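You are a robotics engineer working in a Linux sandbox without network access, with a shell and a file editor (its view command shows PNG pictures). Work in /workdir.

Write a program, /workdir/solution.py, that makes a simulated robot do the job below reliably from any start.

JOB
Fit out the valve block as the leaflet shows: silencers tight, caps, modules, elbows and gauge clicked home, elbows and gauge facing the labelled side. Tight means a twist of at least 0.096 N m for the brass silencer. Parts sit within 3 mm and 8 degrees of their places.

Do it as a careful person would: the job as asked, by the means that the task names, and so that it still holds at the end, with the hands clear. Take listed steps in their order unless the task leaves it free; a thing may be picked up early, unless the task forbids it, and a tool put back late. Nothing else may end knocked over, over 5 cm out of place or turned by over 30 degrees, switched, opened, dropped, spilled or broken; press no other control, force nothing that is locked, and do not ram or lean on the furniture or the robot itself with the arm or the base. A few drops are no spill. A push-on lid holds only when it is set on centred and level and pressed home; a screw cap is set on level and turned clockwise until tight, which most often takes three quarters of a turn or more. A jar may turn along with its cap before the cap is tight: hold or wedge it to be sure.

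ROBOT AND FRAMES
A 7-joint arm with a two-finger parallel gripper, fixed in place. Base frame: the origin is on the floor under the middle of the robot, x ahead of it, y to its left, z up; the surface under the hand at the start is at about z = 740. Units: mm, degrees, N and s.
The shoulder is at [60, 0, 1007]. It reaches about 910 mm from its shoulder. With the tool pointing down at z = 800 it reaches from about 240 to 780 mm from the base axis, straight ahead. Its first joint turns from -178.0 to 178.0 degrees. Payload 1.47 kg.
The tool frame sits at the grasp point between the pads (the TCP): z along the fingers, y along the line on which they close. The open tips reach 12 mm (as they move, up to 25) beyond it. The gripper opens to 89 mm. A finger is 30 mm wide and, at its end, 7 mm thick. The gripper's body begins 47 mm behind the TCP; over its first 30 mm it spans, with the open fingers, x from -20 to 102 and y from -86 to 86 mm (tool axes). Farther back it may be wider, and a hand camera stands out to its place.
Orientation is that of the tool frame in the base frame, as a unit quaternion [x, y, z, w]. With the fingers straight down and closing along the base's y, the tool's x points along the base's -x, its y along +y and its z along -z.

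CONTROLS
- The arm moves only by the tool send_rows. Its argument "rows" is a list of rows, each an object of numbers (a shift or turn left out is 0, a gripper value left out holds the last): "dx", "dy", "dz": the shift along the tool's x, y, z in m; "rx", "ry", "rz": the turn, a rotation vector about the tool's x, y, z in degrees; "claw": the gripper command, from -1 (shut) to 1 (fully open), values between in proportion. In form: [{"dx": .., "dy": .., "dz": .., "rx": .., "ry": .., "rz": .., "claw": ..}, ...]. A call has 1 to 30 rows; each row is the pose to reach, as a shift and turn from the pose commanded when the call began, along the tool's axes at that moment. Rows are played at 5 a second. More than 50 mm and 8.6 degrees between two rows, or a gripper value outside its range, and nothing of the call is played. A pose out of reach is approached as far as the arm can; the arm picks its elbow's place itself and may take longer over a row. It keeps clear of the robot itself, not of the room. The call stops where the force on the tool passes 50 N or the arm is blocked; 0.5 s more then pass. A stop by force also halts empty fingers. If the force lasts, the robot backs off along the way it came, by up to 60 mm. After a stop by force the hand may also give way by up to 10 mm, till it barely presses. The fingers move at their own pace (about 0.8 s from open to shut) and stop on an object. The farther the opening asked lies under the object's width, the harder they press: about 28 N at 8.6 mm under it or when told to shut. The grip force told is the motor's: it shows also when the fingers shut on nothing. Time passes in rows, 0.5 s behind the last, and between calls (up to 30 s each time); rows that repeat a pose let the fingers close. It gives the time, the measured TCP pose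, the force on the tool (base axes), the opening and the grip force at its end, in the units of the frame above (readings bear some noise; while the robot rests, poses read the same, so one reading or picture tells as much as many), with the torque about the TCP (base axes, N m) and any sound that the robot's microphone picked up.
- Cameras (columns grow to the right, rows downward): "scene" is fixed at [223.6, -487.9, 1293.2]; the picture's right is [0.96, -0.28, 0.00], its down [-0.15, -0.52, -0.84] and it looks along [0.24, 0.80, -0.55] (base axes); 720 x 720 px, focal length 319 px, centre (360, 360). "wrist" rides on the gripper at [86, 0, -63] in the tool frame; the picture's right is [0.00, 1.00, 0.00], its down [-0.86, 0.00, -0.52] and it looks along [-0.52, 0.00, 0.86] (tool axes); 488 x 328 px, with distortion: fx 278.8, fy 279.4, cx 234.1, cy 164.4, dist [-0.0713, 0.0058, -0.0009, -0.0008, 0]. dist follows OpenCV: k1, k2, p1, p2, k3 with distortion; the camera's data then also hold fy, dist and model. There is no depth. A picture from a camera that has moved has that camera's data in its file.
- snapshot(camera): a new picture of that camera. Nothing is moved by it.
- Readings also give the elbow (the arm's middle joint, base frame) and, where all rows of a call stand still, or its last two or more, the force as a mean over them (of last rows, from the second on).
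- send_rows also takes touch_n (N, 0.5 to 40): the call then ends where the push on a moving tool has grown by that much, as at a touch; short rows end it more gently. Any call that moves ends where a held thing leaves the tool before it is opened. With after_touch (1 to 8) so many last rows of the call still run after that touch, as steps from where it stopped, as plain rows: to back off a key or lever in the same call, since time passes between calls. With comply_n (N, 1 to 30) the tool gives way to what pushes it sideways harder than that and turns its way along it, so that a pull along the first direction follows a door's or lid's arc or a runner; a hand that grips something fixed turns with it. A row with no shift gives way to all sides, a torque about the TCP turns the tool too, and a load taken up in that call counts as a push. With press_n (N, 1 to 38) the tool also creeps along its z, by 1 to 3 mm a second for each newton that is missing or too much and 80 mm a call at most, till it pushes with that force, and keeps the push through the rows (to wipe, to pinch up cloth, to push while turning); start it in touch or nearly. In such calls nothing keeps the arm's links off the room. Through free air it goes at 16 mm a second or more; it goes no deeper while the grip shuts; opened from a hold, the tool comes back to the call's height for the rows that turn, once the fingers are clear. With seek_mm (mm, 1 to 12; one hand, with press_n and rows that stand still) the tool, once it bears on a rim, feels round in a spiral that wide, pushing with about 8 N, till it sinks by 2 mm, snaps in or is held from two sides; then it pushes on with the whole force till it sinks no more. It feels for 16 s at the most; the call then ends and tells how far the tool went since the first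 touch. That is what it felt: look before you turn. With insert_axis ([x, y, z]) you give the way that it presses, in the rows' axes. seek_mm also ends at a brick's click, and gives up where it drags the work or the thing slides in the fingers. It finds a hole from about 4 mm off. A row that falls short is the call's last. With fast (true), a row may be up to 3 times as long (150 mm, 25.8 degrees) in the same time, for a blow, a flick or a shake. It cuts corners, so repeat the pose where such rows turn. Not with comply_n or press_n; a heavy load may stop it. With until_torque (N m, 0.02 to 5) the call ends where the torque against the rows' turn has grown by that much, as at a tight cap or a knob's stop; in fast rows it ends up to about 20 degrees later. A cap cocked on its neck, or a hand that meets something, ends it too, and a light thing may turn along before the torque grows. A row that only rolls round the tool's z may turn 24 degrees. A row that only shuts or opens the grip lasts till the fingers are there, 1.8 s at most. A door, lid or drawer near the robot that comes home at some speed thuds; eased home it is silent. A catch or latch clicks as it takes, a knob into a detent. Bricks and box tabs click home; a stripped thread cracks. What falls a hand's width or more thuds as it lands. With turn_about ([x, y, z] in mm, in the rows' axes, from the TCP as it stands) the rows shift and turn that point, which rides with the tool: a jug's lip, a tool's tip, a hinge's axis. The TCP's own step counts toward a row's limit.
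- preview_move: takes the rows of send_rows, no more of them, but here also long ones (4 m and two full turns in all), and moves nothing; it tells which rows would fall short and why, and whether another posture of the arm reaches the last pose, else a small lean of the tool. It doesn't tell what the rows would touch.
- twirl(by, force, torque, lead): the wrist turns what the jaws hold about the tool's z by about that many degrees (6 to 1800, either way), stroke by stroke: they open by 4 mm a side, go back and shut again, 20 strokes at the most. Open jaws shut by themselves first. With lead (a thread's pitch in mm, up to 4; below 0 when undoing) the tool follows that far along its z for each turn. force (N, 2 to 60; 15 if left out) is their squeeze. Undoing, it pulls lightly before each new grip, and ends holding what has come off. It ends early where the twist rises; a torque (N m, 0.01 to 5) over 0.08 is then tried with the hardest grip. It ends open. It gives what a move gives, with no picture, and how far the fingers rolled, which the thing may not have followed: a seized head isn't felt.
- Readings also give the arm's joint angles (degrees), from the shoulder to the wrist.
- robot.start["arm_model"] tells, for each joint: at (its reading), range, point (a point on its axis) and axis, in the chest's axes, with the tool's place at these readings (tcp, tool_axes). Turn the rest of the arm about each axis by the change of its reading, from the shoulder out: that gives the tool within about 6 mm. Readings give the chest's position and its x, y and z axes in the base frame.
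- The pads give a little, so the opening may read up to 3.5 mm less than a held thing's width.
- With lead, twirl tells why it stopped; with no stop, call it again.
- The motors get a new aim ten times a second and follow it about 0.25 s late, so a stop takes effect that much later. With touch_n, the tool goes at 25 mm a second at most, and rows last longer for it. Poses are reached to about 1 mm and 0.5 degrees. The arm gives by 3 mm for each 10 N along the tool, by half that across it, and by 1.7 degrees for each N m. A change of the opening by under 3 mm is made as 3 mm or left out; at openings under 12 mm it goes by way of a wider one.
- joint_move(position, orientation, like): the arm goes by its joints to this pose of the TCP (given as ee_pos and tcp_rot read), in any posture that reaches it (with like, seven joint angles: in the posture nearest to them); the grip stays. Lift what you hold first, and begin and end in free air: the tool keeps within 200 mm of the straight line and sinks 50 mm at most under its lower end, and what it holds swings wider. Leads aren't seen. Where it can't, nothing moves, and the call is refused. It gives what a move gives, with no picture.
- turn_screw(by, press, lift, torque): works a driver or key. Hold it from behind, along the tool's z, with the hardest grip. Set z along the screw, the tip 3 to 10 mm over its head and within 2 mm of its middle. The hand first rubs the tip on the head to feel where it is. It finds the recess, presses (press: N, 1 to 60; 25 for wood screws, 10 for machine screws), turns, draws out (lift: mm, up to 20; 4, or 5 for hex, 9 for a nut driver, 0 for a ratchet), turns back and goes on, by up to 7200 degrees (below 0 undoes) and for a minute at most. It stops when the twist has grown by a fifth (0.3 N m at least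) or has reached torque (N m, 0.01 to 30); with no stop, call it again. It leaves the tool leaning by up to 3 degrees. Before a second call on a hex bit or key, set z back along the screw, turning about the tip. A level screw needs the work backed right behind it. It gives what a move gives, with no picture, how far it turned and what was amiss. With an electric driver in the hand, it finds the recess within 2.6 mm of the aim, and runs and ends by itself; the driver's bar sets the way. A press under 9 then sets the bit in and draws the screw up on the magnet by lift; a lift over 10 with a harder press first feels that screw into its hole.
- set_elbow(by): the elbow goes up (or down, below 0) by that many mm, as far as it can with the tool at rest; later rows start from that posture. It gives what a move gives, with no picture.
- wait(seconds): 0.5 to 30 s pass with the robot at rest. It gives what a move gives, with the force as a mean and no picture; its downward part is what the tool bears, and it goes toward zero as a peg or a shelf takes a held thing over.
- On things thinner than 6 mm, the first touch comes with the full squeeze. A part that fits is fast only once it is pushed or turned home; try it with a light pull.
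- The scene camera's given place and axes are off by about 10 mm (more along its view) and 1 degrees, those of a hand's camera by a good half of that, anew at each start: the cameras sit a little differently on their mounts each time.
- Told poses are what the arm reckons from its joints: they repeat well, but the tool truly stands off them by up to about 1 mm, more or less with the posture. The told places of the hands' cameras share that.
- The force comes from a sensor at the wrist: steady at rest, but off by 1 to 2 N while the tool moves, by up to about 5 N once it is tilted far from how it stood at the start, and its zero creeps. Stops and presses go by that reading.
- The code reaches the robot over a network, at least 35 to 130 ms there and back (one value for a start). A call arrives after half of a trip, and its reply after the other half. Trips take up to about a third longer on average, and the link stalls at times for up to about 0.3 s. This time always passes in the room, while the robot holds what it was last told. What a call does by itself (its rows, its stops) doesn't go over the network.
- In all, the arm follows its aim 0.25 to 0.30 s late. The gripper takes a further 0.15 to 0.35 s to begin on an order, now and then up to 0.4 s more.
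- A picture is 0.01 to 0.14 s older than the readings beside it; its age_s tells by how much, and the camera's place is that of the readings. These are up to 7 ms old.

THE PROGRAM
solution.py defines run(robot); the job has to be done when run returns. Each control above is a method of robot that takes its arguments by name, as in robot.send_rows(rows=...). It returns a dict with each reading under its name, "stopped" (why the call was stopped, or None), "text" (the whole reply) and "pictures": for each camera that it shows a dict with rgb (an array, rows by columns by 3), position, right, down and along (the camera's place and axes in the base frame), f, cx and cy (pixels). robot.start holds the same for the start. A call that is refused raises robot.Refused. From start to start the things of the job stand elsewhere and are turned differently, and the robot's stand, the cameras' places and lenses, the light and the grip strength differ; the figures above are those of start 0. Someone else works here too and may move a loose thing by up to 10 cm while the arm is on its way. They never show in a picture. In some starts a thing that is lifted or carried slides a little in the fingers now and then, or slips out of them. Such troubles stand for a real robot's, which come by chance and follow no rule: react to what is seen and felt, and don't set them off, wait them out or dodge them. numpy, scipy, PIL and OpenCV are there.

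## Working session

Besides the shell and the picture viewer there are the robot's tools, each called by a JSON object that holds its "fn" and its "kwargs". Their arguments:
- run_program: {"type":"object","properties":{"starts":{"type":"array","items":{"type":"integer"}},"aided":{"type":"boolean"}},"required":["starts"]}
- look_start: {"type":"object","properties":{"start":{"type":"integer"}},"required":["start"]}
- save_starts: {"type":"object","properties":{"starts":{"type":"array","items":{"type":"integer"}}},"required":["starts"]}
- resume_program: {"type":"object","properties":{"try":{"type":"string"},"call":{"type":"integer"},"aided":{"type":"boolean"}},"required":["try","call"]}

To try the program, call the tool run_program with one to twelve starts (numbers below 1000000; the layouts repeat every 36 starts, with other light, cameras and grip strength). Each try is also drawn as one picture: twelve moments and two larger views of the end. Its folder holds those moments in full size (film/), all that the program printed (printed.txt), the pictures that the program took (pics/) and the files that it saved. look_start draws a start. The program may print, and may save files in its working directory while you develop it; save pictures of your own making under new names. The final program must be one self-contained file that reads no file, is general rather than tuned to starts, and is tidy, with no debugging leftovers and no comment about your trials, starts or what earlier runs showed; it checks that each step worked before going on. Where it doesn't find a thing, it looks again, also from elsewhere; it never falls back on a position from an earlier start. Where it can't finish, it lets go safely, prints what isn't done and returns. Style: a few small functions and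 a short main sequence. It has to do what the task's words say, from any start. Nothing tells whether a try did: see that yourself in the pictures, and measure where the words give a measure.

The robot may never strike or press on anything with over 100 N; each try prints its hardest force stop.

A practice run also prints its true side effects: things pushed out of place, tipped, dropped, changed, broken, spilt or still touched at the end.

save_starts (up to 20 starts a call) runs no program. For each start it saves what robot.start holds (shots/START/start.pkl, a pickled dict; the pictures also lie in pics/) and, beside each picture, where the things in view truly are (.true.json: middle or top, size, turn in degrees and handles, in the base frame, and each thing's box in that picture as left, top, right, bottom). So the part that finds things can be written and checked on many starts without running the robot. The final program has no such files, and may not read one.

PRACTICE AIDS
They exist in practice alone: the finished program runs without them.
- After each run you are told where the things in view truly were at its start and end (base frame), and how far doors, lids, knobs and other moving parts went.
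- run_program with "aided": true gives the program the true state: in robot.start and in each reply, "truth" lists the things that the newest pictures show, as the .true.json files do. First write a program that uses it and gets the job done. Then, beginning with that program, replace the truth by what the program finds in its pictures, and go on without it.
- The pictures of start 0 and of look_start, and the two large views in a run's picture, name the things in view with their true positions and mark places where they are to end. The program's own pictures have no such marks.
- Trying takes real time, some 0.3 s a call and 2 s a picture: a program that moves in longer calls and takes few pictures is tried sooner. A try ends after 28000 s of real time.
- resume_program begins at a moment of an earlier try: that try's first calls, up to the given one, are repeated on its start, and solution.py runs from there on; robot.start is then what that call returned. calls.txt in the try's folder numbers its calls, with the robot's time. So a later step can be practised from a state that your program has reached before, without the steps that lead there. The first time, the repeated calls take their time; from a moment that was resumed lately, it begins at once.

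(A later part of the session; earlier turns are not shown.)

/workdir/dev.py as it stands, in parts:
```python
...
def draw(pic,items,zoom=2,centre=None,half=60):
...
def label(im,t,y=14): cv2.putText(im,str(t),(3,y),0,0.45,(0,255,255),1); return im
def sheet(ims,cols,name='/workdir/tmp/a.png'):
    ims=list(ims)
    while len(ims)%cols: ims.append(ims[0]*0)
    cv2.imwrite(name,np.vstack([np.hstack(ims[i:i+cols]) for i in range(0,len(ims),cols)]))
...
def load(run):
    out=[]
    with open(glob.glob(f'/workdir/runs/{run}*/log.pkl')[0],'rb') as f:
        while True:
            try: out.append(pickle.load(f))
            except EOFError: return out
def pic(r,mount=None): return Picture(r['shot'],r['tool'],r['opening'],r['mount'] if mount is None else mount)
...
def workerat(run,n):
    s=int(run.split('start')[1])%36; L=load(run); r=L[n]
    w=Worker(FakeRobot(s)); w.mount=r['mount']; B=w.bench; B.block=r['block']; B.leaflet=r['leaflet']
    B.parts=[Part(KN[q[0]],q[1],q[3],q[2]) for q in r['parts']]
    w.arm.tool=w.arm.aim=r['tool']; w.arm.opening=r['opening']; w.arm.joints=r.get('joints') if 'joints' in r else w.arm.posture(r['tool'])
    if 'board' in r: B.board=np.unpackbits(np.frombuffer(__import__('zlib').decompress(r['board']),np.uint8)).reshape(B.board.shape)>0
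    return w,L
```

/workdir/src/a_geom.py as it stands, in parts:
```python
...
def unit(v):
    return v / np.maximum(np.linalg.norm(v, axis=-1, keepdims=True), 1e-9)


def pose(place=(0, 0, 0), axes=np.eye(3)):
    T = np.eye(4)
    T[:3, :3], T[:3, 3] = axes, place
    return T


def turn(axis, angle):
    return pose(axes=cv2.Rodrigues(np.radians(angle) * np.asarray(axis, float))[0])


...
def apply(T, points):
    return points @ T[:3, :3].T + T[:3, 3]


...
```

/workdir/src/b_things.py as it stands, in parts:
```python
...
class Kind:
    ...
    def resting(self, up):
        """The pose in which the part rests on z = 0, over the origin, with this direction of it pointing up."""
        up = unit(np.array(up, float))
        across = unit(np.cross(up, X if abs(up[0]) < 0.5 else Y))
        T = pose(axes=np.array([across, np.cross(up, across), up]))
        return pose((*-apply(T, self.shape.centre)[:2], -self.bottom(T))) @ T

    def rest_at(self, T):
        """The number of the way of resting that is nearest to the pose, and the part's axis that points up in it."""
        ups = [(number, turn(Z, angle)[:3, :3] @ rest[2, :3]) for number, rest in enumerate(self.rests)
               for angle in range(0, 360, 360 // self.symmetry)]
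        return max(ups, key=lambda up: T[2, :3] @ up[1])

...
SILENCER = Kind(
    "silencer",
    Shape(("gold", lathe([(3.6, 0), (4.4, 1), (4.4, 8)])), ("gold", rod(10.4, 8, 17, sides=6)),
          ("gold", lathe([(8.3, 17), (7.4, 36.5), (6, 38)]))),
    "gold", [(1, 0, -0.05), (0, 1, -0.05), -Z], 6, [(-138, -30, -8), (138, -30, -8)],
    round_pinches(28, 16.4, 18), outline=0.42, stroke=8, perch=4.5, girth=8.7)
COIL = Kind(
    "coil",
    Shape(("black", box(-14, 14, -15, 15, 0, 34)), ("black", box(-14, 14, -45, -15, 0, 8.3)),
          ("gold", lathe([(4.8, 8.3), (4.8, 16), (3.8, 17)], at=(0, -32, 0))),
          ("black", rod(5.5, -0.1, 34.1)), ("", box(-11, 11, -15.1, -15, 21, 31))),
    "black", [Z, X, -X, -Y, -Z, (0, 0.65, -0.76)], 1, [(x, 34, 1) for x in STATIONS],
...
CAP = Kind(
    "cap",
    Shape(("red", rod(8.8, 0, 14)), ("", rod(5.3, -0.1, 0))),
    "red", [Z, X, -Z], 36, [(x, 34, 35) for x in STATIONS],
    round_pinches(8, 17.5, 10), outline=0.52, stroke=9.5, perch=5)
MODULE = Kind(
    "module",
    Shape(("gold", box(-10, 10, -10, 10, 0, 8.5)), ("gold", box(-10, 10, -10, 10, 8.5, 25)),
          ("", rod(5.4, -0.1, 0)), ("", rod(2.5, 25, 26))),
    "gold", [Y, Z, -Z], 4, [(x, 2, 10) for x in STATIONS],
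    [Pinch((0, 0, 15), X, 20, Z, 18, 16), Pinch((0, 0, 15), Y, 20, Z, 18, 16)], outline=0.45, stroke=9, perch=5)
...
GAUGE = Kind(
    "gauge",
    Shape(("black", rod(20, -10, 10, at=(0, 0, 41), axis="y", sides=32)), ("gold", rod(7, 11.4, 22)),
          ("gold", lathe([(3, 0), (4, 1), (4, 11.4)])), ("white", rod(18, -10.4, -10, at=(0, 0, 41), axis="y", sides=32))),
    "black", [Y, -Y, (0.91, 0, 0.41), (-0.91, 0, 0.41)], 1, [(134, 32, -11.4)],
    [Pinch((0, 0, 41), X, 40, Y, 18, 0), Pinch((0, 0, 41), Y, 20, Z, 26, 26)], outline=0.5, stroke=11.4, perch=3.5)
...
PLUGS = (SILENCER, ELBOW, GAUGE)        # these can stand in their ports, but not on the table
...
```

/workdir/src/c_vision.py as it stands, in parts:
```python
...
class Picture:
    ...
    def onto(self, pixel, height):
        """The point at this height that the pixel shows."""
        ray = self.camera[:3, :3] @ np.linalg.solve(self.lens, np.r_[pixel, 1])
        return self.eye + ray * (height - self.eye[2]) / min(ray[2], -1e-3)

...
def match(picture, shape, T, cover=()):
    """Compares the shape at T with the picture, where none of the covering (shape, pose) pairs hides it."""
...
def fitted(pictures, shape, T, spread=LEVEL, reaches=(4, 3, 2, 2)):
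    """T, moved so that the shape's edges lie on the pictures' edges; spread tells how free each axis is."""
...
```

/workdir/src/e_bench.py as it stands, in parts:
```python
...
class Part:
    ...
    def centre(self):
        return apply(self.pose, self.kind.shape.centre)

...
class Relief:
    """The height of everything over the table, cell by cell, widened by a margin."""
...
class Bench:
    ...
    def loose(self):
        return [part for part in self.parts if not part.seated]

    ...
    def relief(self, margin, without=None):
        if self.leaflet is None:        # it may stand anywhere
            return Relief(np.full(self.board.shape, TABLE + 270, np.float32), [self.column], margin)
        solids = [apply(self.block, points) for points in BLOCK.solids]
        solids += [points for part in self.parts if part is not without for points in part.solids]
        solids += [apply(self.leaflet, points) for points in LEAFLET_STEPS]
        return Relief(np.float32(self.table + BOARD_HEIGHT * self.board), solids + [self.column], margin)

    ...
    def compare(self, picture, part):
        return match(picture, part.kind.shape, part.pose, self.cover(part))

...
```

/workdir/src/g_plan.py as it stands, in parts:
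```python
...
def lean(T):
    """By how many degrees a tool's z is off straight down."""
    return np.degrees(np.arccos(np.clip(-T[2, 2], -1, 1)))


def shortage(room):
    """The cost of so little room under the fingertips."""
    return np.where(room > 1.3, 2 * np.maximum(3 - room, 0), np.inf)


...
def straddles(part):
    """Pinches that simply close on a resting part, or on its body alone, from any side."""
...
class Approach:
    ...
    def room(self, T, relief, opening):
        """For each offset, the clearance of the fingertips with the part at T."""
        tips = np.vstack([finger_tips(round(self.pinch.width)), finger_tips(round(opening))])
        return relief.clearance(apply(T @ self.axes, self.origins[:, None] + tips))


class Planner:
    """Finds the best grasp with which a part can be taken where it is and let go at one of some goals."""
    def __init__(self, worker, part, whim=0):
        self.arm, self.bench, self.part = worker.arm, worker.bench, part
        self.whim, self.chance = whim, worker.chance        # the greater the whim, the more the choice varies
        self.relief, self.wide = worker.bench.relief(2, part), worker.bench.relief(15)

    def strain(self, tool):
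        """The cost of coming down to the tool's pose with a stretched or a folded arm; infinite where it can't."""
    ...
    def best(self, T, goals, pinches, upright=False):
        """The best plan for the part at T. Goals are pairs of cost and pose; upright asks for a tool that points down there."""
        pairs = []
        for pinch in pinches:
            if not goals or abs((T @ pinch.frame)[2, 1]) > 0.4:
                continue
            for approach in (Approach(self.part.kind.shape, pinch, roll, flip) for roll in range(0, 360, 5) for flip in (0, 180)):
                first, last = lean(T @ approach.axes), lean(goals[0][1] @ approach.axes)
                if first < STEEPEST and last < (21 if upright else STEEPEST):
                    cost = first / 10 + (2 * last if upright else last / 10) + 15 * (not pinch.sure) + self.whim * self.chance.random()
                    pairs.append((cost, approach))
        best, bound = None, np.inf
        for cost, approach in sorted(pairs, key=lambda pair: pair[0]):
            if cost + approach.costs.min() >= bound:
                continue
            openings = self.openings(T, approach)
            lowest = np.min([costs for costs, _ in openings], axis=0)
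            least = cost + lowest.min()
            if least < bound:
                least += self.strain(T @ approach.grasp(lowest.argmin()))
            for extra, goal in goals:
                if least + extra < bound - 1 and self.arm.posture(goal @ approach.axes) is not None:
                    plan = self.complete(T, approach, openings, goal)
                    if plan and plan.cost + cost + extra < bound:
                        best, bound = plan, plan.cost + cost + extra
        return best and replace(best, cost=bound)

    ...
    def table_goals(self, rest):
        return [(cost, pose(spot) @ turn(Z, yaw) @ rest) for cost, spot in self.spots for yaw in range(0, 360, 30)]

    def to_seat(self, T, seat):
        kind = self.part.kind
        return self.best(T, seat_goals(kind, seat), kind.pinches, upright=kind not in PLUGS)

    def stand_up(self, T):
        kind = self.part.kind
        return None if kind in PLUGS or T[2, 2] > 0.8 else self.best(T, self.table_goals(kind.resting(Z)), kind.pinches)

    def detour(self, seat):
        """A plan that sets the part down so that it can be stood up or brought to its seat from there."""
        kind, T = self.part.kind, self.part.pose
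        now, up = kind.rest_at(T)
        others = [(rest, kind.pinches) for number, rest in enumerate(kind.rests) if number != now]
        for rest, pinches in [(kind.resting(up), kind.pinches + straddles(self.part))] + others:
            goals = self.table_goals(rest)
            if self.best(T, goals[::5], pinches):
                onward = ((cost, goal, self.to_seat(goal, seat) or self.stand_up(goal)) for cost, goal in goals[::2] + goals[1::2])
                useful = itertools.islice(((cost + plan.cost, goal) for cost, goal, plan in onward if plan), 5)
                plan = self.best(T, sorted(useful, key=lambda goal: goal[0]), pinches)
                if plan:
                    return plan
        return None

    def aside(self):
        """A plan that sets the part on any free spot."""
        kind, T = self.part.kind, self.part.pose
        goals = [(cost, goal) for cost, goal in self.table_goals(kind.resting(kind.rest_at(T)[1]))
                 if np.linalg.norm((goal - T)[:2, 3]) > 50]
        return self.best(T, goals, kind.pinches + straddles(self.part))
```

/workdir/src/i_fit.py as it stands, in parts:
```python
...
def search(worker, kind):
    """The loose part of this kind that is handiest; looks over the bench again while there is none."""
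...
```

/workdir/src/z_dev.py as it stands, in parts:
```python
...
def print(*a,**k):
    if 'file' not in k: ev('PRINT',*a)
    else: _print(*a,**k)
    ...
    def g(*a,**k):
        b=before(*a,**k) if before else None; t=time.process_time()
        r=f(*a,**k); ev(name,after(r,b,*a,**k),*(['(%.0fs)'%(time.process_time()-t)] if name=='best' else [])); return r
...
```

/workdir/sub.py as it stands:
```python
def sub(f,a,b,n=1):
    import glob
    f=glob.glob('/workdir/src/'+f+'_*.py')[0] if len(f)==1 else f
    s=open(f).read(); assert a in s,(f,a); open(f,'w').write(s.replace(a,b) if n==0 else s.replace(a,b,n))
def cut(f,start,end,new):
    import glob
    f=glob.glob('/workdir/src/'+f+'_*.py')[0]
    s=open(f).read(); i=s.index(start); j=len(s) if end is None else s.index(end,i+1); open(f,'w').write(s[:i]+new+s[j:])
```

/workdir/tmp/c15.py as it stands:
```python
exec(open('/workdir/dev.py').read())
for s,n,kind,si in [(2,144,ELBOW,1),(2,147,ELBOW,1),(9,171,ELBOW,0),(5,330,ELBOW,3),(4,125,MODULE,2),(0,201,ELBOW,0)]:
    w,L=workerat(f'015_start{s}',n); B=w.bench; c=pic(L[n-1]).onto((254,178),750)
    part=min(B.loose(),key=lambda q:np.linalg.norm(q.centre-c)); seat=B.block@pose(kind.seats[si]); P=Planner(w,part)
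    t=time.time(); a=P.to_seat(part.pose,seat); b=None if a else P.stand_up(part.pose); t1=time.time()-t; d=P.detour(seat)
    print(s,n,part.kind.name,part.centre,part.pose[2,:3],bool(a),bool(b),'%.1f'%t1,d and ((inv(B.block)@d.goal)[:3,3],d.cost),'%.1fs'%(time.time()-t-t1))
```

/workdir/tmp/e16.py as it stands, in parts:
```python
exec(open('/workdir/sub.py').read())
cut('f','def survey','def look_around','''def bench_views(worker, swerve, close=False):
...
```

```bash
cd /workdir && f() { awk -v a=$2 -v b=$3 '$1>=a && $1<=b' runs/019_start$1/events.txt | grep -E "$4" | cut -c1-135; }; echo 36; f 36 4100 4944 "DROP|PRINT|inspect|hover|fit|pop|occup" | tail -42; echo 41; f 41 2500 3763 "DROP|PRINT|fit" | grep -v "dev drop" | tail -18
```

```text
36
4103 p326 hover cost 73 w61.0 open 75 sure 0 lean 40 40 goal [ 229.5 -157.9  -24.6] [ 61.5 -80.2 -80.2]
4114 p327 DROP gauge [ 232.3 -153.9    1.3] [ 61.5 -80.1 -80.4] w60.8 still
4118 p327 PRINT Trying again: dev drop.
4157 p331 inspect gauge [523.8  52.  749.4] up [-0.  1.  0.] yaw -140
4169 p331 hover cost 35 w40.0 open 54 sure 1 lean 60 30 goal [134.   32.   -7.9] [ -0.  -0. -60.]
4177 p332 DROP gauge [ 287.8 -124.4   45.4] [ 58.8 -78.9 -76.1] w40.0 moving
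4181 p332 PRINT Trying again: dev drop.
4222 p336 occupant None
4239 p338 inspect gauge [542.9  -1.2 749.4] up [-0.  1.  0.] yaw -141
4249 p338 hover cost 28 w40.0 open 54 sure 1 lean 60 30 goal [134.   32.   -7.9] [ -0.  -0. -60.]
4261 p339 DROP gauge [162.2  18.4  49. ] [  2.2  -9.1 -64.2] w40.0 moving
4266 p339 PRINT Trying again: dev drop.
4305 p343 occupant None
4355 p350 inspect gauge [655.1 273.9 749.4] up [ 0. -1.  0.] yaw 17
4372 p350 hover cost 29 w40.0 open 54 sure 1 lean 40 50 goal [134.   32.   -7.9] [0. 0. 0.]
4372 p351 PRINT Trying again: the gauge has moved.
4407 p355 inspect gauge [655.2 274.  749.4] up [ 0. -1.  0.] yaw 17
4422 p355 hover cost 27 w40.0 open 54 sure 1 lean 40 50 goal [134.   32.   -7.9] [0. 0. 0.]
4422 p356 PRINT Trying again: the gauge has moved.
4456 p360 inspect gauge [655.1 273.8 749.4] up [ 0. -1.  0.] yaw 17
4472 p360 hover cost 26 w40.0 open 54 sure 1 lean 30 60 goal [134.   32.   -7.9] [0. 0. 0.]
4487 p361 DROP gauge [135.1  31.8  47.6] [ 0.3 -0.2 -0. ] w40.0 still
4490 p361 PRINT Trying again: dev drop.
4530 p365 occupant None
4553 p367 inspect gauge [685.3 294.8 749.4] up [ 0. -1.  0.] yaw 19
4568 p367 hover cost 48 w58.1 open 72 sure 0 lean 5 5 goal [ 229.5 -157.9  -25. ] [-75.7 -58.1  58.1]
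4575 p368 DROP gauge [203.5 139.4  23.2] [-79.7 -49.5  49.7] w58.0 still
4579 p368 PRINT Trying again: dev drop.
4624 p372 inspect gauge [629.1 242.7 750.3] up [ 0.16  0.99 -0.01] yaw -137
4642 p372 hover cost 52 w61.1 open 75 sure 0 lean 0 9 goal [ 192.1 -120.5  -24.6] [89.4 11.8 11.8]
4676 p375 inspect gauge [488.4  63.6 749.4] up [-0.  1. -0.] yaw -31
4694 p375 hover cost 40 w40.0 open 54 sure 1 lean 60 30 goal [134.   32.   -7.9] [ -0.  -0. -60.]
4706 p376 DROP gauge [127.2  38.3  62.7] [ 12.4  20.8 -46.7] w40.0 still
4710 p376 PRINT Trying again: dev drop.
4751 p380 occupant None
4804 p387 inspect gauge [700.9 287.5 749.4] up [-0.  1.  0.] yaw -138
4823 p387 hover cost 63 w59.8 open 74 sure 0 lean 0 0 goal [ 170.5 -142.1  -24.6] [75.7 58.1 58.1]
4858 p390 inspect gauge [489.2  63.7 749.4] up [ 0.  1. -0.] yaw 30
4874 p390 hover cost 43 w40.0 open 54 sure 1 lean 50 40 goal [134.   32.   -7.9] [ -0.  -0. -75.]
4916 p394 occupant [-0.64  1.68  0.62] [  1.1   1.7 -74.5]
4921 p394 hover cost 0 w40.0 open 54 sure 1 lean 0 0 goal [134.   32.  -11.4] [ 0. -0.  0.]
4944 p394 fit ======== gauge False
41
2554 p207 PRINT Trying again: the arm was stopped on its way: the held thing left the tool; the commanded pose is now the measured one.
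2600 p212 DROP cap [-53.9   6.9  80.1] [ 3.1  2.3 -2. ] w17.6 moving
2704 p221 DROP module [ -10.2 -120.8   11.7] [90.   0.2 -0.4] w26.8 moving
2795 p228 DROP module [-133.8 -134.1    1.1] [ 89.1 -15.3 -15.3] w20.0 still
2956 p241 DROP module [ -12.6 -125.6   28.2] [93.2  2.  -2.3] w20.0 moving
3038 p248 DROP cap [-197.1 -147.4    4.9] [-179.8    2.7   -0.2] w17.6 moving
3126 p255 DROP module [  -0.1 -156.9    0.2] [90.2 -0.  -0. ] w20.0 still
3216 p262 DROP module [-194.5 -101.1   21.1] [ 91.8  -5.7 -18.5] w20.0 moving
3302 p269 DROP module [-229.9 -121.2   -0.4] [ 75.3 -64.9 -55.6] w20.0 still
3381 p276 DROP module [-187.5 -112.9    6.8] [ 72.8 -63.6 -63.7] w20.0 still
3660 p301 DROP module [-231.7 -153.6    2. ] [90.  -0.  -0.2] w20.0 still
3746 p308 DROP module [-146.7 -151.6    1.9] [90.  -0.5 -0.3] w20.0 still
3763 p310 fit ======== cap False
```

```bash
cd /workdir && f() { awk -v a=$2 -v b=$3 '$1>=a && $1<=b' runs/019_start$1/events.txt | grep -E "$4" | cut -c1-125; }; echo 41; f 41 2590 3100 "inspect|detour|aside|DROP" | head -24; echo 45; t=$(grep "no cap can" runs/019_start45/events.txt | cut -d' ' -f1); f 45 $((t-560)) $((t+250)) "inspect|detour|aside|DROP|no cap|fit" | head -40
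```

```text
41
2600 p212 DROP cap [-53.9   6.9  80.1] [ 3.1  2.3 -2. ] w17.6 moving
2658 p218 inspect cap [352.  214.  746.8] up [-0. -0. -1.] yaw -92
2658 p218 detour False (11s)
2688 p220 inspect module [361.2 189.7 749.7] up [-0.  1. -0.] yaw -91
2688 p220 aside True
2704 p221 DROP module [ -10.2 -120.8   11.7] [90.   0.2 -0.4] w26.8 moving
2748 p225 inspect cap [351.9 214.1 746.8] up [-0. -0. -1.] yaw -93
2748 p225 detour False (12s)
2778 p227 inspect module [377.9 265.8 749.7] up [-0.  1.  0.] yaw -164
2778 p227 aside True
2795 p228 DROP module [-133.8 -134.1    1.1] [ 89.1 -15.3 -15.3] w20.0 still
2831 p232 inspect cap [352.2 214.3 746.8] up [-0. -0. -1.] yaw -90
2831 p232 detour False (11s)
2860 p234 inspect cap [352.  214.4 746.8] up [-0. -0. -1.] yaw -100
2860 p234 aside True
2904 p238 inspect cap [340.4 490.8 746.8] up [-0. -0. -1.] yaw -98
2904 p238 detour False (12s)
2934 p240 inspect module [339.5 391.7 749.7] up [-0.  1.  0.] yaw -99
2934 p240 aside True
2956 p241 DROP module [ -12.6 -125.6   28.2] [93.2  2.  -2.3] w20.0 moving
2992 p245 inspect cap [340.2 490.6 746.8] up [-0. -0. -1.] yaw -95
2992 p245 detour False (12s)
3023 p247 inspect cap [340.1 490.8 746.8] up [-0. -0. -1.] yaw -94
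3023 p247 aside True
45
1366 p107 inspect cap [270.4 560.9 746.7] up [-0. -0.  1.] yaw -104
1409 p111 fit ======== cap True
1426 p113 inspect cap [186.8 538.4 748.5] up [ 1.  0. -0.] yaw 6
1426 p113 detour False (172s)
1474 p115 inspect cap [186.7 538.3 748.5] up [ 1.  0. -0.] yaw 8
1474 p115 aside True
1507 p119 inspect cap [256.4 528.2 748.5] up [ 1. -0. -0.] yaw -4
1507 p119 detour False (163s)
1554 p121 inspect cap [256.4 528.1 748.5] up [ 1. -0. -0.] yaw -7
1554 p121 aside True
1592 p125 inspect cap [185.  538.6 748.5] up [ 1.  0. -0.] yaw 3
1592 p125 detour False (172s)
1639 p127 inspect cap [185.  538.2 748.5] up [ 1. -0. -0.] yaw -2
1639 p127 aside True
1675 p131 inspect cap [256.2 523.8 748.5] up [ 1. -0. -0.] yaw -3
1675 p131 detour False (161s)
1722 p133 inspect cap [256.3 523.8 748.5] up [ 1. -0. -0.] yaw -6
1722 p133 aside True
1759 p137 inspect cap [185.2 537.9 748.5] up [ 1. -0. -0.] yaw -7
1759 p137 detour False (177s)
1807 p139 inspect cap [185.1 538.  748.5] up [ 1.  0. -0.] yaw 4
1807 p139 aside True
1843 p143 inspect cap [256.7 523.9 748.5] up [ 1. -0. -0.] yaw -3
1843 p143 detour False (197s)
1890 p145 inspect cap [256.7 523.9 748.5] up [ 1. -0. -0.] yaw -6
1890 p145 aside True
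1914 p147 PRINT Trying again: no cap can be brought to its seat.
1950 p151 inspect cap [185.9 538.3 748.5] up [ 1. -0. -0.] yaw -4
1950 p151 detour False (209s)
1998 p153 inspect cap [185.7 538.7 748.5] up [ 1.  0. -0.] yaw 2
1998 p153 aside True
2036 p157 inspect cap [256.5 525.3 748.5] up [ 1. -0. -0.] yaw -16
2036 p157 detour False (193s)
2083 p159 inspect cap [256.3 525.4 748.5] up [ 1. -0. -0.] yaw -9
2083 p159 aside True
2117 p163 inspect cap [189.6 536.4 748.5] up [ 1.  0. -0.] yaw 14
2117 p163 detour False (188s)
```

```bash
cd /workdir && cat > tmp/e17.py <<'EOF'
exec(open('/workdir/sub.py').read())
sub('b','''    def rest_at(self, T):''','''    def tipped(self, now, up, share):
        """The pose on z = 0 this far on the way from one direction up to another; None if it wouldn't fall on from there."""
        axis, angle = unit(np.cross(now, up)), np.degrees(np.arccos(now @ up))
        before, past, there = (self.resting(apply(turn(axis, share * angle - back), now)) for back in (12, 11, 0))
        return there if share == 1 or apply(past, self.shape.centre)[2] < apply(before, self.shape.centre)[2] else None

    def rest_at(self, T):''')
cut('g','    def stand_up','    def aside','''    def stand_up(self, T):
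        """A plan that stands the part up on the table or, if it is upside down, lays it on its side."""
        kind, now = self.part.kind, T[2, :3]
        if now[2] < -0.7:
            ups = [apply(turn(Z, yaw), rest[2, :3]) for rest in kind.rests if abs(rest[2, 2]) < 0.5
                   for yaw in range(0, 360, max(60, 360 // kind.symmetry))]
        else:
            ups = [Z] if now[2] < 0.8 and kind not in PLUGS else []
        rests = (kind.tipped(now, up, share) for share in kind.tips for up in ups)
        plans = (self.best(T, self.table_goals(rest), kind.pinches) for rest in rests if rest is not None)
        return next(filter(None, plans), None)

    def detour(self, seat):
        """A plan that sets the part down so that it can be stood up or brought to its seat from there."""
        kind, T = self.part.kind, self.part.pose
        goals, pinches = self.table_goals(kind.resting(kind.rest_at(T)[1])), kind.pinches + straddles(self.part)
        if not self.best(T, goals[::5], pinches):
            return None
        onward = ((cost, goal, self.to_seat(goal, seat) or self.stand_up(goal)) for cost, goal in goals[::2] + goals[1::2])
        useful = itertools.islice(((cost + plan.cost, goal) for cost, goal, plan in onward if plan), 5)
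        return self.best(T, sorted(useful, key=lambda goal: goal[0]), pinches)

''')
sub('g','for share in kind.tips for','for share in (1, 0.83, 0.66) for')
EOF
python3 tmp/e17.py; cat > tmp/c28.py <<'EOF'
exec(open('/workdir/dev.py').read())
w,L=workerat('019_start45',113); B=w.bench
part=min([q for q in B.loose() if q.kind is CAP],key=lambda q:np.linalg.norm(q.centre-(186.8,538.4,748))); c=part.centre.copy()
for k in (CAP,SILENCER,MODULE,COIL,GAUGE):
  for ri in range(len(k.rests)):
    out=[]; t=time.time()
    for yaw in (0,70,200):
        part.kind=k; part.pose=pose((c[0],c[1],B.table))@turn(Z,yaw)@k.rests[ri]; P=Planner(w,part); seat=B.block@pose(k.seats[0])
        if ri==0 and k is not MODULE: continue
        a=P.to_seat(part.pose,seat); n='seat'
        if not a: a=P.stand_up(part.pose); n='up'
        out.append(a and '%s %.0f lean %.0f/%.0f z%.2f'%(n,a.cost,lean(part.pose@a.grasp),lean(a.goal@a.grasp),a.goal[2,2]))
    if out: print(k.name,ri,out,'%.0fs'%(time.time()-t),flush=True)
EOF
timeout 550 python3 tmp/c28.py
```

```text
cap 1 ['up 31 lean 60/15 z0.96', 'up 33 lean 15/60 z0.96', 'up 31 lean 60/15 z0.96'] 19s
cap 2 ['up 42 lean 15/60 z-0.26', 'up 33 lean 60/15 z-0.26', 'up 42 lean 15/60 z-0.26'] 277s
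silencer 1 [None, None, None] 1s
silencer 2 [None, None, None] 89s
module 0 ['up 35 lean 30/60 z1.00', 'up 35 lean 30/60 z1.00', 'up 35 lean 30/60 z1.00'] 12s
module 1 ['seat 1 lean 0/0 z1.00', 'seat 1 lean 0/0 z1.00', 'seat 1 lean 0/0 z1.00'] 0s
module 2 ['up 40 lean 60/30 z-0.00', 'up 40 lean 60/30 z-0.00', 'up 40 lean 30/60 z-0.00'] 11s
coil 1 ['up 27 lean 60/30 z1.00', 'up 44 lean 30/60 z1.00', 'up 27 lean 60/30 z1.00'] 1s
coil 2 ['up 26 lean 55/35 z1.00', 'up 26 lean 55/35 z1.00', 'up 31 lean 40/50 z1.00'] 3s
coil 3 ['up 24 lean 30/60 z1.00', 'up 31 lean 30/60 z1.00', 'up 24 lean 30/60 z1.00'] 3s
coil 4 ['up 31 lean 30/60 z-0.00', 'up 31 lean 30/60 z-0.00', 'up 31 lean 30/60 z-0.00'] 9s
coil 5 [None, None, None] 23s
gauge 1 ['seat 22 lean 30/60 z1.00', 'seat 25 lean 30/60 z1.00', 'seat 22 lean 30/60 z1.00'] 0s
gauge 2 ['seat 19 lean 6/60 z1.00', 'seat 19 lean 6/60 z1.00', 'seat 19 lean 6/60 z1.00'] 1s
gauge 3 ['seat 20 lean 21/45 z1.00', 'seat 20 lean 21/45 z1.00', 'seat 20 lean 21/45 z1.00'] 1s
```

```bash
cd /workdir && cat > tmp/e18.py <<'EOF'
exec(open('/workdir/sub.py').read())
cut('g','    def stand_up','    def detour','''    def stand_up(self, T):
        """A plan that stands the part up on the table or, if it is upside down, rolls it toward that."""
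        kind, now = self.part.kind, T[2, :3]
        ups, pinches = [Z] * bool(now[2] < 0.8 and kind not in PLUGS), kind.pinches
        if now[2] < -0.7:
            ups = [apply(turn(Z, yaw), rest[2, :3]) for rest in kind.rests for yaw in range(0, 360, max(60, 360 // kind.symmetry))]
            ups, pinches = sorted((up for up in ups if -0.5 < up @ now < 0.9), key=lambda up: -up[2]), pinches + straddles(self.part)
        rests = (kind.tipped(now, up, share) for up in ups for share in (1, 0.66, 0.83))
        plans = (self.best(T, self.table_goals(rest), pinches) for rest in rests if rest is not None)
        return next(filter(None, plans), None)

''')
sub('g','''            lowest = np.min([costs for costs, _ in openings], axis=0)
''','''            lowest = np.min([costs for costs, _ in openings], axis=0) + shortage(approach.room(goals[0][1], self.bare, approach.pinch.width))
''')
sub('g','''worker.bench.relief(15)
''','''worker.bench.relief(15)
        self.bare = Relief(np.full_like(self.wide.heights, worker.bench.table), [], 0)
''')
EOF
python3 tmp/e18.py; sed -i 's/if ri==0 and k is not MODULE: continue/if (ri==0 and k is not MODULE) or k is GAUGE: continue/' tmp/c28.py; timeout 550 python3 tmp/c28.py & timeout 550 python3 tmp/c15.py > tmp/o1.txt; wait; cat tmp/o1.txt
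```

```text
cap 1 ['up 7 lean 0/59 z0.86', 'up 7 lean 0/59 z0.86', 'up 7 lean 0/59 z0.86'] 4s
cap 2 ['up 42 lean 15/60 z-0.26', 'up 33 lean 60/15 z-0.26', 'up 42 lean 15/60 z-0.26'] 17s
silencer 1 [None, None, None] 2s
silencer 2 ['up 32 lean 30/57 z-0.05', 'up 41 lean 30/57 z-0.05', 'up 44 lean 30/57 z-0.05'] 6s
module 0 ['up 35 lean 30/60 z1.00', 'up 35 lean 30/60 z1.00', 'up 35 lean 30/60 z1.00'] 2s
module 1 ['seat 1 lean 0/0 z1.00', 'seat 1 lean 0/0 z1.00', 'seat 1 lean 0/0 z1.00'] 0s
module 2 ['up 40 lean 30/60 z-0.00', 'up 40 lean 30/60 z-0.00', 'up 40 lean 30/60 z-0.00'] 6s
coil 1 ['up 27 lean 60/30 z1.00', 'up 44 lean 30/60 z1.00', 'up 27 lean 60/30 z1.00'] 2s
coil 2 ['up 26 lean 55/35 z1.00', 'up 26 lean 55/35 z1.00', 'up 31 lean 40/50 z1.00'] 3s
coil 3 ['up 25 lean 60/30 z1.00', 'up 31 lean 30/60 z1.00', 'up 25 lean 60/30 z1.00'] 2s
coil 4 ['up 25 lean 30/60 z-0.00', 'up 44 lean 30/61 z-0.00', 'up 44 lean 30/61 z-0.00'] 4s
coil 5 ['up 30 lean 30/60 z-0.00', 'up 42 lean 30/61 z-0.00', 'up 45 lean 30/61 z-0.00'] 6s
2 144 elbow [ 641.44 -386.54  746.94] [ 1.  0. -0.] False False 0.1 (array([100.99, 133.06, -28.  ]), np.float64(69.6918663180796)) 21.4s
2 147 elbow [ 570.25 -270.21  746.94] [ 1.  0. -0.] False False 0.1 (array([100.99, 133.06, -28.  ]), np.float64(40.14953297209859)) 12.0s
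9 171 elbow [366.5  156.76 746.83] [ 1.  0. -0.] False False 0.3 None 29.3s
5 330 elbow [620.98 171.41 745.69] [ 1.  0. -0.] False False 0.1 (array([ 67.81, 115.09, -28.  ]), np.float64(36.259438369595)) 10.8s
4 125 module [ 99.68 579.85 750.31] [ 0.  1. -0.] False True 0.4 (array([-370.86, -100.83,  -25.  ]), np.float64(48.836064438272565)) 12.1s
0 201 elbow [332.94 148.46 746.78] [ 1.  0. -0.] False False 0.2 (array([ -79.16, -171.99,  -28.  ]), np.float64(48.620706338471095)) 12.6s
```

```bash
cd /workdir && for s in 40 45 37 39; do echo $s; grep -E "not where|comb|survey" runs/019_start$s/events.txt | tail -18 | sed 's/PRINT Trying again: the//; s/is not where it was seen./X/' | awk '{printf "%s | ",$0} END{print ""}' | cut -c1-700; done; grep -E "DROP" runs/019_start40/events.txt | awk '$1>8000 && $1<10685' | tail -3;  cat > tmp/c29.py <<'EOF'
exec(open('/workdir/dev.py').read())
import re
ims=[]
def crops(run,n,label_):
    L=load(run)
    for k in (n-2,n-1):
        p=pic(L[k]); ims.append(label(draw(p,[],2.2,p.onto(p.lens[:2,2],750),44),label_+' p%d'%k))
for s,cnt in ((40,12),(45,8),(37,7)):
    ns=[int(re.search(r' p(\d+)',l).group(1)) for l in open(f'/workdir/runs/019_start{s}/events.txt') if 'not where' in l]
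    for n in ns[-cnt:][::2][:5]: crops(f'019_start{s}',n,str(s))
w,L=workerat('019_start36',350); p=pic(L[350]); g=[q for q in w.bench.loose() if q.kind is GAUGE][0]
print(w.bench.compare(p,g)); T=fitted([p],GAUGE.shape,g.pose); print(match(p,GAUGE.shape,T),(T-g.pose)[:3,3]); ims.append(draw(p,[(GAUGE.shape,g.pose)],1.1,g.centre,88))
sheet(ims,8)
EOF
python3 tmp/c29.py
```

```text
40
9950 p768  elbow X | 10044 p782 survey [0, 0, 0, 0, 0, 1] | 10079 p787 survey [0, 0, 0, 0, 1, 1] | 10097 p789  elbow X | 10194 p803 survey [0, 0, 0, 0, 0, 1] | 10228 p808 survey [0, 0, 0, 0, 1, 1] | 10245 p810  elbow X | 10302 p817 survey [0, 0, 0, 0, 1, 1] | 10321 p819  elbow X | 10417 p833 survey [0, 0, 0, 0, 0, 1] | 10442 p836 survey [0, 0, 0, 0, 1, 1] | 10460 p838  elbow X | 10509 p843 survey [0, 0, 0, 0, 1, 1] | 10528 p845  elbow X | 10577 p850 survey [0, 0, 0, 0, 1, 1] | 10595 p852  elbow X | 10643 p857 survey [0, 0, 0, 0, 1, 1] | 10662 p859  elbow X | 
45
3903 p303  elbow X | 3942 p307  elbow X | 3982 p311  elbow X | 4021 p315  elbow X | 4061 p319  elbow X | 4100 p323  elbow X | 4402 p346 survey [0, 0, 0, 0, 1, 1] | 4989 p393 survey [0, 0, 0, 0, 0, 1] | 5044 p405 survey [0, 0, 0, 0, 0, 1] | 5194 p426 comb [0, 0, 0, 0, 1, 1] | 5210 p428  elbow X | 5300 p442 survey [0, 0, 0, 0, 0, 1] | 5356 p454 survey [0, 0, 0, 0, 0, 1] | 5503 p475 comb [0, 0, 0, 0, 1, 1] | 5515 p477  elbow X | 5603 p491 survey [0, 0, 0, 0, 0, 1] | 5659 p503 survey [0, 0, 0, 0, 0, 1] | 5804 p524 comb [0, 0, 0, 0, 2, 1] | 
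37
4408 p361  module X | 4534 p375 survey [0, 0, 0, 1, 4, 1] | 4652 p388 survey [0, 0, 0, 1, 4, 1] | 4752 p400 survey [0, 0, 0, 1, 4, 1] | 4865 p413 survey [0, 0, 0, 1, 4, 1] | 4883 p415  module X | 4926 p419  module X | 4968 p423  module X | 5094 p437 survey [0, 0, 0, 1, 4, 1] | 5113 p439  module X | 6213 p523 survey [0, 0, 0, 1, 1, 1] | 6334 p533 survey [0, 0, 0, 1, 1, 1] | 6694 p562 survey [0, 0, 0, 1, 1, 1] | 7468 p608  elbow X | 8046 p652 survey [0, 0, 0, 1, 1, 1] | 8169 p664 survey [0, 0, 0, 1, 1, 1] | 8365 p677 survey [0, 0, 0, 1, 1, 1] | 8722 p698 survey [0, 0, 0, 1, 1, 1] | 
39
5972 p681  elbow X | 6065 p695 survey [0, 0, 0, 0, 0, 1] | 6122 p707 survey [0, 0, 0, 0, 0, 1] | 6254 p728 comb [0, 0, 0, 0, 0, 1] | 6371 p749 comb [0, 0, 0, 0, 2, 1] | 6388 p751  elbow X | 6430 p755  elbow X | 6524 p769 survey [0, 0, 0, 0, 0, 1] | 6581 p781 survey [0, 0, 0, 0, 0, 1] | 6721 p802 comb [0, 0, 0, 0, 0, 1] | 6840 p823 comb [0, 0, 0, 0, 2, 1] | 6857 p825  elbow X | 6898 p829  elbow X | 6991 p843 survey [0, 0, 0, 0, 0, 1] | 7048 p855 survey [0, 0, 0, 0, 0, 1] | 7180 p876 comb [0, 0, 0, 0, 0, 1] | 7301 p897 comb [0, 0, 0, 0, 2, 1] | 7318 p899  elbow X | 
8962 p649 DROP elbow [35.9 -9.5 84.5] [-11.9  -7.2  41.5] w27.5 still
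9449 p709 DROP elbow [243.1 -93.1   4.8] [ -8.6 -89.5  -8.3] w36.3 moving
9507 p714 DROP elbow [270.2 -99.3  -4.9] [ 90.5  52.8 -90.7] w27.5 still
Match(evidence=np.float64(785.8664762336844), colour=np.float64(0.9547142617743816), outline=np.float64(0.5983553573991439), visible=np.float64(0.9999999997076594))
Match(evidence=np.float64(977.5135529704974), colour=np.float64(0.957807089104226), outline=np.float64(0.6687755166229737), visible=np.float64(0.9999999997088133)) [-15.16  -0.85  -0.  ]
```

View /workdir/tmp/a.png

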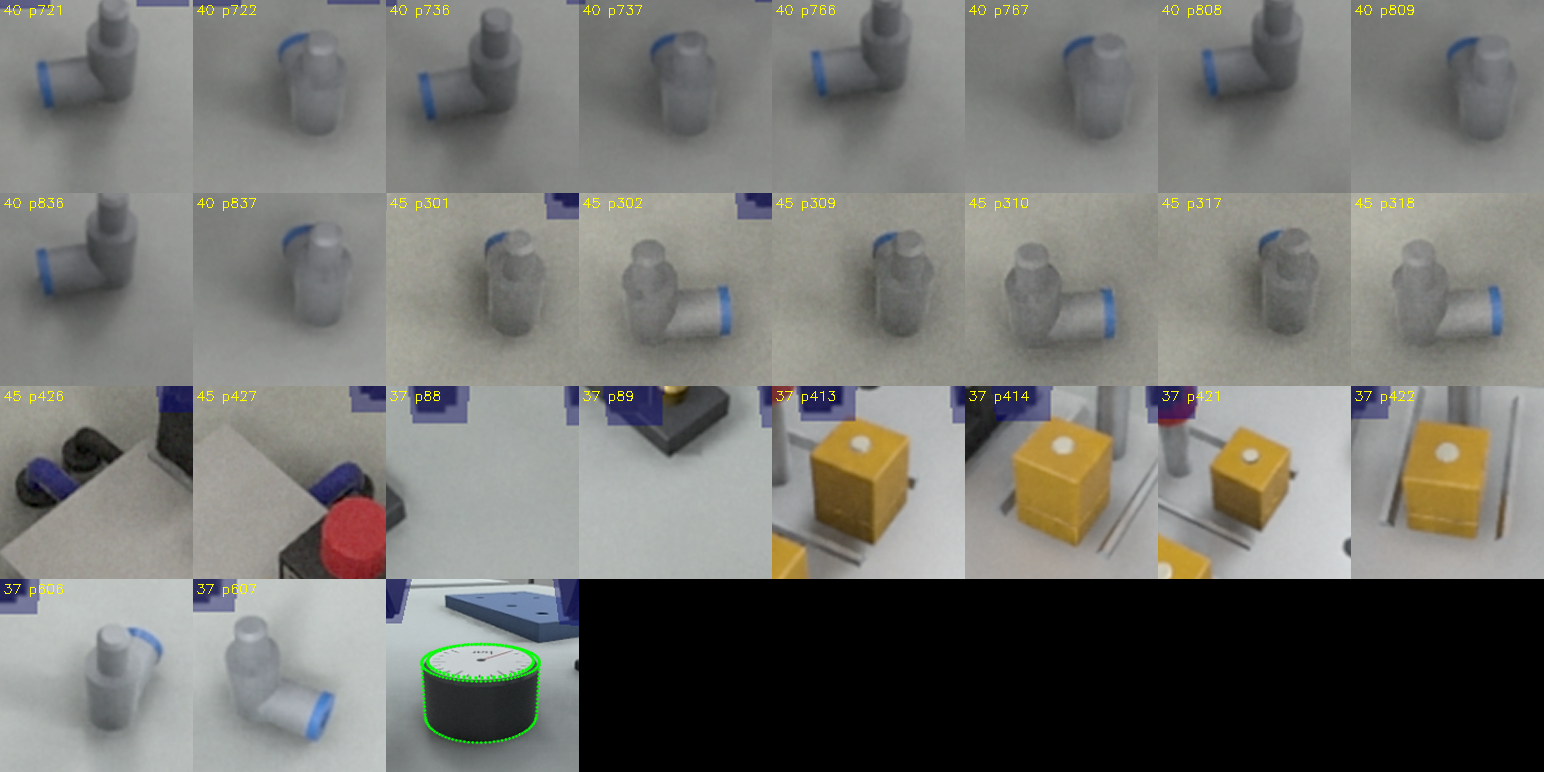

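```bash
cd /workdir && g() { awk -v b=$2 '$1<=b' runs/019_start$1/events.txt | grep -E "DROP|left the tool" | grep -E "$3|left" | tail -${4:-1} | cut -c1-110; }; g 38 2346 cap; g 38 4616 elbow; g 39 2186 cap; g 39 7340 elbow; g 44 2917 module; g 37 2444 coil; echo 19; awk '$1>2000 && $1<=5736' runs/019_start19/events.txt | grep -E "DROP|left the|fit =|inspect" | cut -c1-80 | tail -4;  echo 40; awk '$1>2000 && $1<=5782' runs/019_start40/events.txt | grep -E "DROP|left the|fit =|inspect" | cut -c1-80| tail -3; echo; grep -h DROP runs/019*/events.txt | awk '{print $4, $NF}' | sort | uniq -c | tr '\n' ';'; echo; grep -h -B1 "left the tool" runs/01[589]*/trace.txt | grep -v "^--" | grep "left the" | awk '{print $3,$4}' | sort | uniq -c; grep -h -B4 "gauge does not go" runs/019_start{38,41,44}/events.txt | cut -c1-130 | head -12
```

```text
1727 p134 DROP cap [  1.7 122.2  27.5] [-69.1 -69.3 -68.8] w17.9 still
3801 p337 DROP elbow [ 343.5 -183.9    9.6] [-25.8 -80.9 -10.5] w27.6 moving
1526 p111 DROP cap [-290.6  -16.2   59.6] [  2.9   2.9 -30.2] w17.5 still
3270 p290 PRINT Trying again: the arm was stopped on its way: the held thing left the tool; the commanded pose
2354 p181 DROP module [-131.4 -139.5   26.4] [ 4.  -1.1 39.8] w19.8 still
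1131 p86 DROP coil [-133.7   84.3   80.5] [-47.7  -1.2 -49.1] w30.4 moving
19
5663 p426 DROP cap [-260.6   94.8   -1.4] [-69.1 -69.4 -69. ] w17.6 moving
5703 p430 inspect cap [536.2 208.2 746.7] up [-0.  0.  1.] yaw -96
5718 p431 PRINT Trying again: the arm was stopped on its way: the held thing lef
5736 p433 fit ======== cap False
40
5747 p410 inspect cap [ 89.6 505.8 748.6] up [ 1. -0. -0.] yaw -3
5760 p411 DROP cap [-397.2 -139.6   -0.7] [-100.7  -41.8 -100.6] w17.6 still
5782 p413 fit ======== cap False

     29 cap moving;     29 cap still;      6 coil moving;     14 coil still;     11 elbow moving;     24 elbow still;      2 gauge moving;     13 gauge still;     19 module moving;     42 module still;      2 silencer moving;      5 silencer still;
      1 push send_rows
      8 swing joint_move
      8 travel joint_move
      3 travel send_rows
4771 p453 push [2 9] False [133.9  29.4   0.5] [-0.1 -0.  -0.1] w39.3
4771 p453 lower False [133.9  29.4   0.5] [-0.1 -0.  -0.1] w39.3
4779 p453 push [2 9] False [134.1  35.1   0.6] [ 0.  -0.1  0.1] w39.3
4779 p453 lower False [134.1  35.1   0.6] [ 0.  -0.1  0.1] w39.3
4780 p453 PRINT Trying again: the gauge does not go in.
--
5441 p448 push [2 9] False [133.7  31.3   3.1] [-0.   0.3  0.2] w40.0
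5441 p448 lower False [133.7  31.3   3.1] [-0.   0.3  0.2] w40.0
5448 p448 push [2 9] False [134.4  37.4   2.4] [0.1 0.3 0.2] w40.0
5448 p448 lower False [134.4  37.4   2.4] [0.1 0.3 0.2] w40.0
5448 p448 PRINT Trying again: the gauge does not go in.
--
```

```bash
cd /workdir && cat > tmp/g5.py <<'EOF'
import glob,re,numpy as np
for d in sorted(glob.glob('/workdir/runs/01[5-9]_start*')):
    try: T=open(d+'/trace.txt').read().split('\n'); E=open(d+'/events.txt').read().split('\n')
    except: continue
    for i,l in enumerate(T):
        if 'left the tool' in l:
            P=lambda l:np.array(eval(re.search(r'\} (\[[^\]]*\]) F',l).group(1))); t=lambda l:float(l.split()[0])
            g=[e for e in E if ' grasp ' in e and float(e.split()[0])<=t(l)][-1]
            k=[e for e in E if ' inspect ' in e and float(e.split()[0])<=t(l)][-1].split()[3]
            nx=[e for e in E if ' inspect '+k in e and float(e.split()[0])>t(l)]
            c=np.array([float(v) for v in re.search(r'\[([^\]]*)\]',nx[0]).group(1).split()]) if nx else None
            print(d[-11:],k,l.split()[3],'after %.0fs'%(t(l)-float(g.split()[0])),P(T[i-1]).round(),P(l).round(),'%.1fs'%(t(l)-t(T[i-1])),'next',c is not None and (c.round(),round(np.linalg.norm((c-P(l))[:2]))))
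EOF
python3 tmp/g5.py; grep -B6 "left the tool" runs/019_start39/trace.txt | cut -c1-150; head -1 runs/019_start39/events.txt; grep joint_move runs/018_start7/trace.txt | sed -n 200,201p | cut -c1-100
```

```text
/015_start0 coil joint_move after 3s [526. 440. 796.] [536. 449. 841.] 1.5s next (array([536., 463., 757.]), 14)
/015_start0 elbow send_rows after 1s [452.  92. 771.] [452.  92. 796.] 1.1s next (array([333., 148., 747.]), 132)
/015_start3 module joint_move after 114s [477. 443. 919.] [264. 548. 840.] 2.3s next False
/015_start4 module joint_move after 8s [ 98. 621. 821.] [101. 620. 821.] 1.6s next (array([146., 674., 750.]), 70)
/015_start4 module joint_move after 151s [ 82. 584. 833.] [ 81. 570. 794.] 1.3s next (array([ 46., 583., 753.]), 37)
/015_start4 elbow joint_move after 6s [656. 279. 847.] [661. 298. 871.] 2.0s next (array([688., 278., 747.]), 34)
018_start10 silencer send_rows after 12s [523. 101. 767.] [523. 102. 767.] 1.2s next (array([643., 227., 748.]), 173)
018_start12 elbow joint_move after 5s [612. 326. 892.] [530. 274. 875.] 1.4s next (array([689., 257., 746.]), 160)
018_start17 module joint_move after 3s [162. 489. 830.] [158. 491. 822.] 1.2s next (array([196., 465., 750.]), 46)
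018_start17 elbow joint_move after 4s [639. 406. 932.] [609. 364. 920.] 1.6s next (array([677., 273., 747.]), 113)
019_start19 silencer send_rows after 2s [601. -88. 771.] [601. -88. 813.] 1.3s next (array([ 278., -137.,  748.]), 327)
019_start19 coil send_rows after 2s [420. 273. 772.] [420. 273. 798.] 1.9s next (array([412., 291., 757.]), 19)
019_start19 cap joint_move after 3s [550. 212. 828.] [554. 180. 838.] 1.3s next (array([603., 138., 748.]), 65)
019_start36 gauge joint_move after 3s [851. 144. 792.] [864. 146. 847.] 1.4s next (array([880., 208., 749.]), 64)
019_start37 elbow joint_move after 5s [ 333. -415.  794.] [ 323. -394.  795.] 2.4s next (array([ 328., -408.,  742.]), 15)
019_start38 elbow joint_move after 4s [ 566. -301.  833.] [ 540. -283.  848.] 1.7s next (array([ 551., -263.,  746.]), 23)
019_start39 elbow joint_move after 7s [674. 308. 848.] [592. 261. 844.] 2.6s next (array([579., 110., 746.]), 151)
019_start41 coil joint_move after 5s [495. 488. 890.] [534. 376. 905.] 1.4s next (array([559., 514., 754.]), 141)
019_start41 cap joint_move after 6s [322. 455. 796.] [320. 489. 796.] 2.7s next (array([341., 482., 747.]), 22)
019_start41 elbow joint_move after 7s [450. -66. 844.] [469.  58. 869.] 2.1s next (array([394., -52., 747.]), 133)
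3258.8 p290 take send_rows {'n': 1, 'last': [0.5, -0.1, -0.1, 0.1, 0.0, 0.6]} [721.9, 327.9, 799.3] F [-0.8, 0.9, 0.9] T [-0.11, -0.14, 0.02] w 41.2 0
3261.5 p290 grasp send_rows {'touch_n': 7, 'n': 10, 'last': [5.2, 0.0, 29.5, 0.0, 0.0, 0.0]} [721.3, 328.0, 769.3] F [-0.8, 1.2, 0.3] T [-0.16, -0.14,
3263.0 p290 grasp send_rows {'n': 1, 'last': [-1.0]} [721.3, 328.1, 769.4] F [-0.8, 1.1, 0.5] T [-0.13, -0.14, 0.0] w 27.5 27.9  
3264.1 p290 travel send_rows {'n': 2, 'last': [-4.4, -0.0, -24.7, 0.0, 0.0, 0.0]} [721.2, 327.9, 793.5] F [-0.9, 0.8, 0.6] T [-0.08, -0.15, 0.02] w 27
3265.1 p290 swing joint_move {'dq': [0, 0, 0, 0, 0, 0, 0]} [732.3, 333.5, 844.5] F [-0.4, 1.3, 0.3] T [-0.17, -0.11, -0.02] w 27.5 28.1  
3267.2 p290 swing joint_move {'dq': [-1, 0, 1, 0, -1, 0, 0]} [674.0, 308.1, 848.3] F [-0.5, 1.2, 0.9] T [-0.15, -0.09, 0.0] w 27.5 28.7  
3269.8 p290 swing joint_move {'dq': [1, 0, -1, 0, 0, 0, -1]} [592.2, 260.6, 844.5] F [-0.7, 0.9, 0.6] T [-0.13, -0.15, 0.0] w 0.0 16.2 the held thing 
99 p12 calibrate (array([487.47, 416.67, 774.19]), np.float64(-44.86), array([7.16, 1.89, 5.42]))
1099.8 p77 travel joint_move {'dq': [2, 0, -2, 0, 1, 0, -1]} [554.5, 194.1, 829.0] F [1.5, -0.3, -0.
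1109.6 p78 travel joint_move {'dq': [-1, 0, 1, 0, 0, 0, 0]} [559.8, 200.2, 803.3] F [1.5, -0.1, -0.7
```

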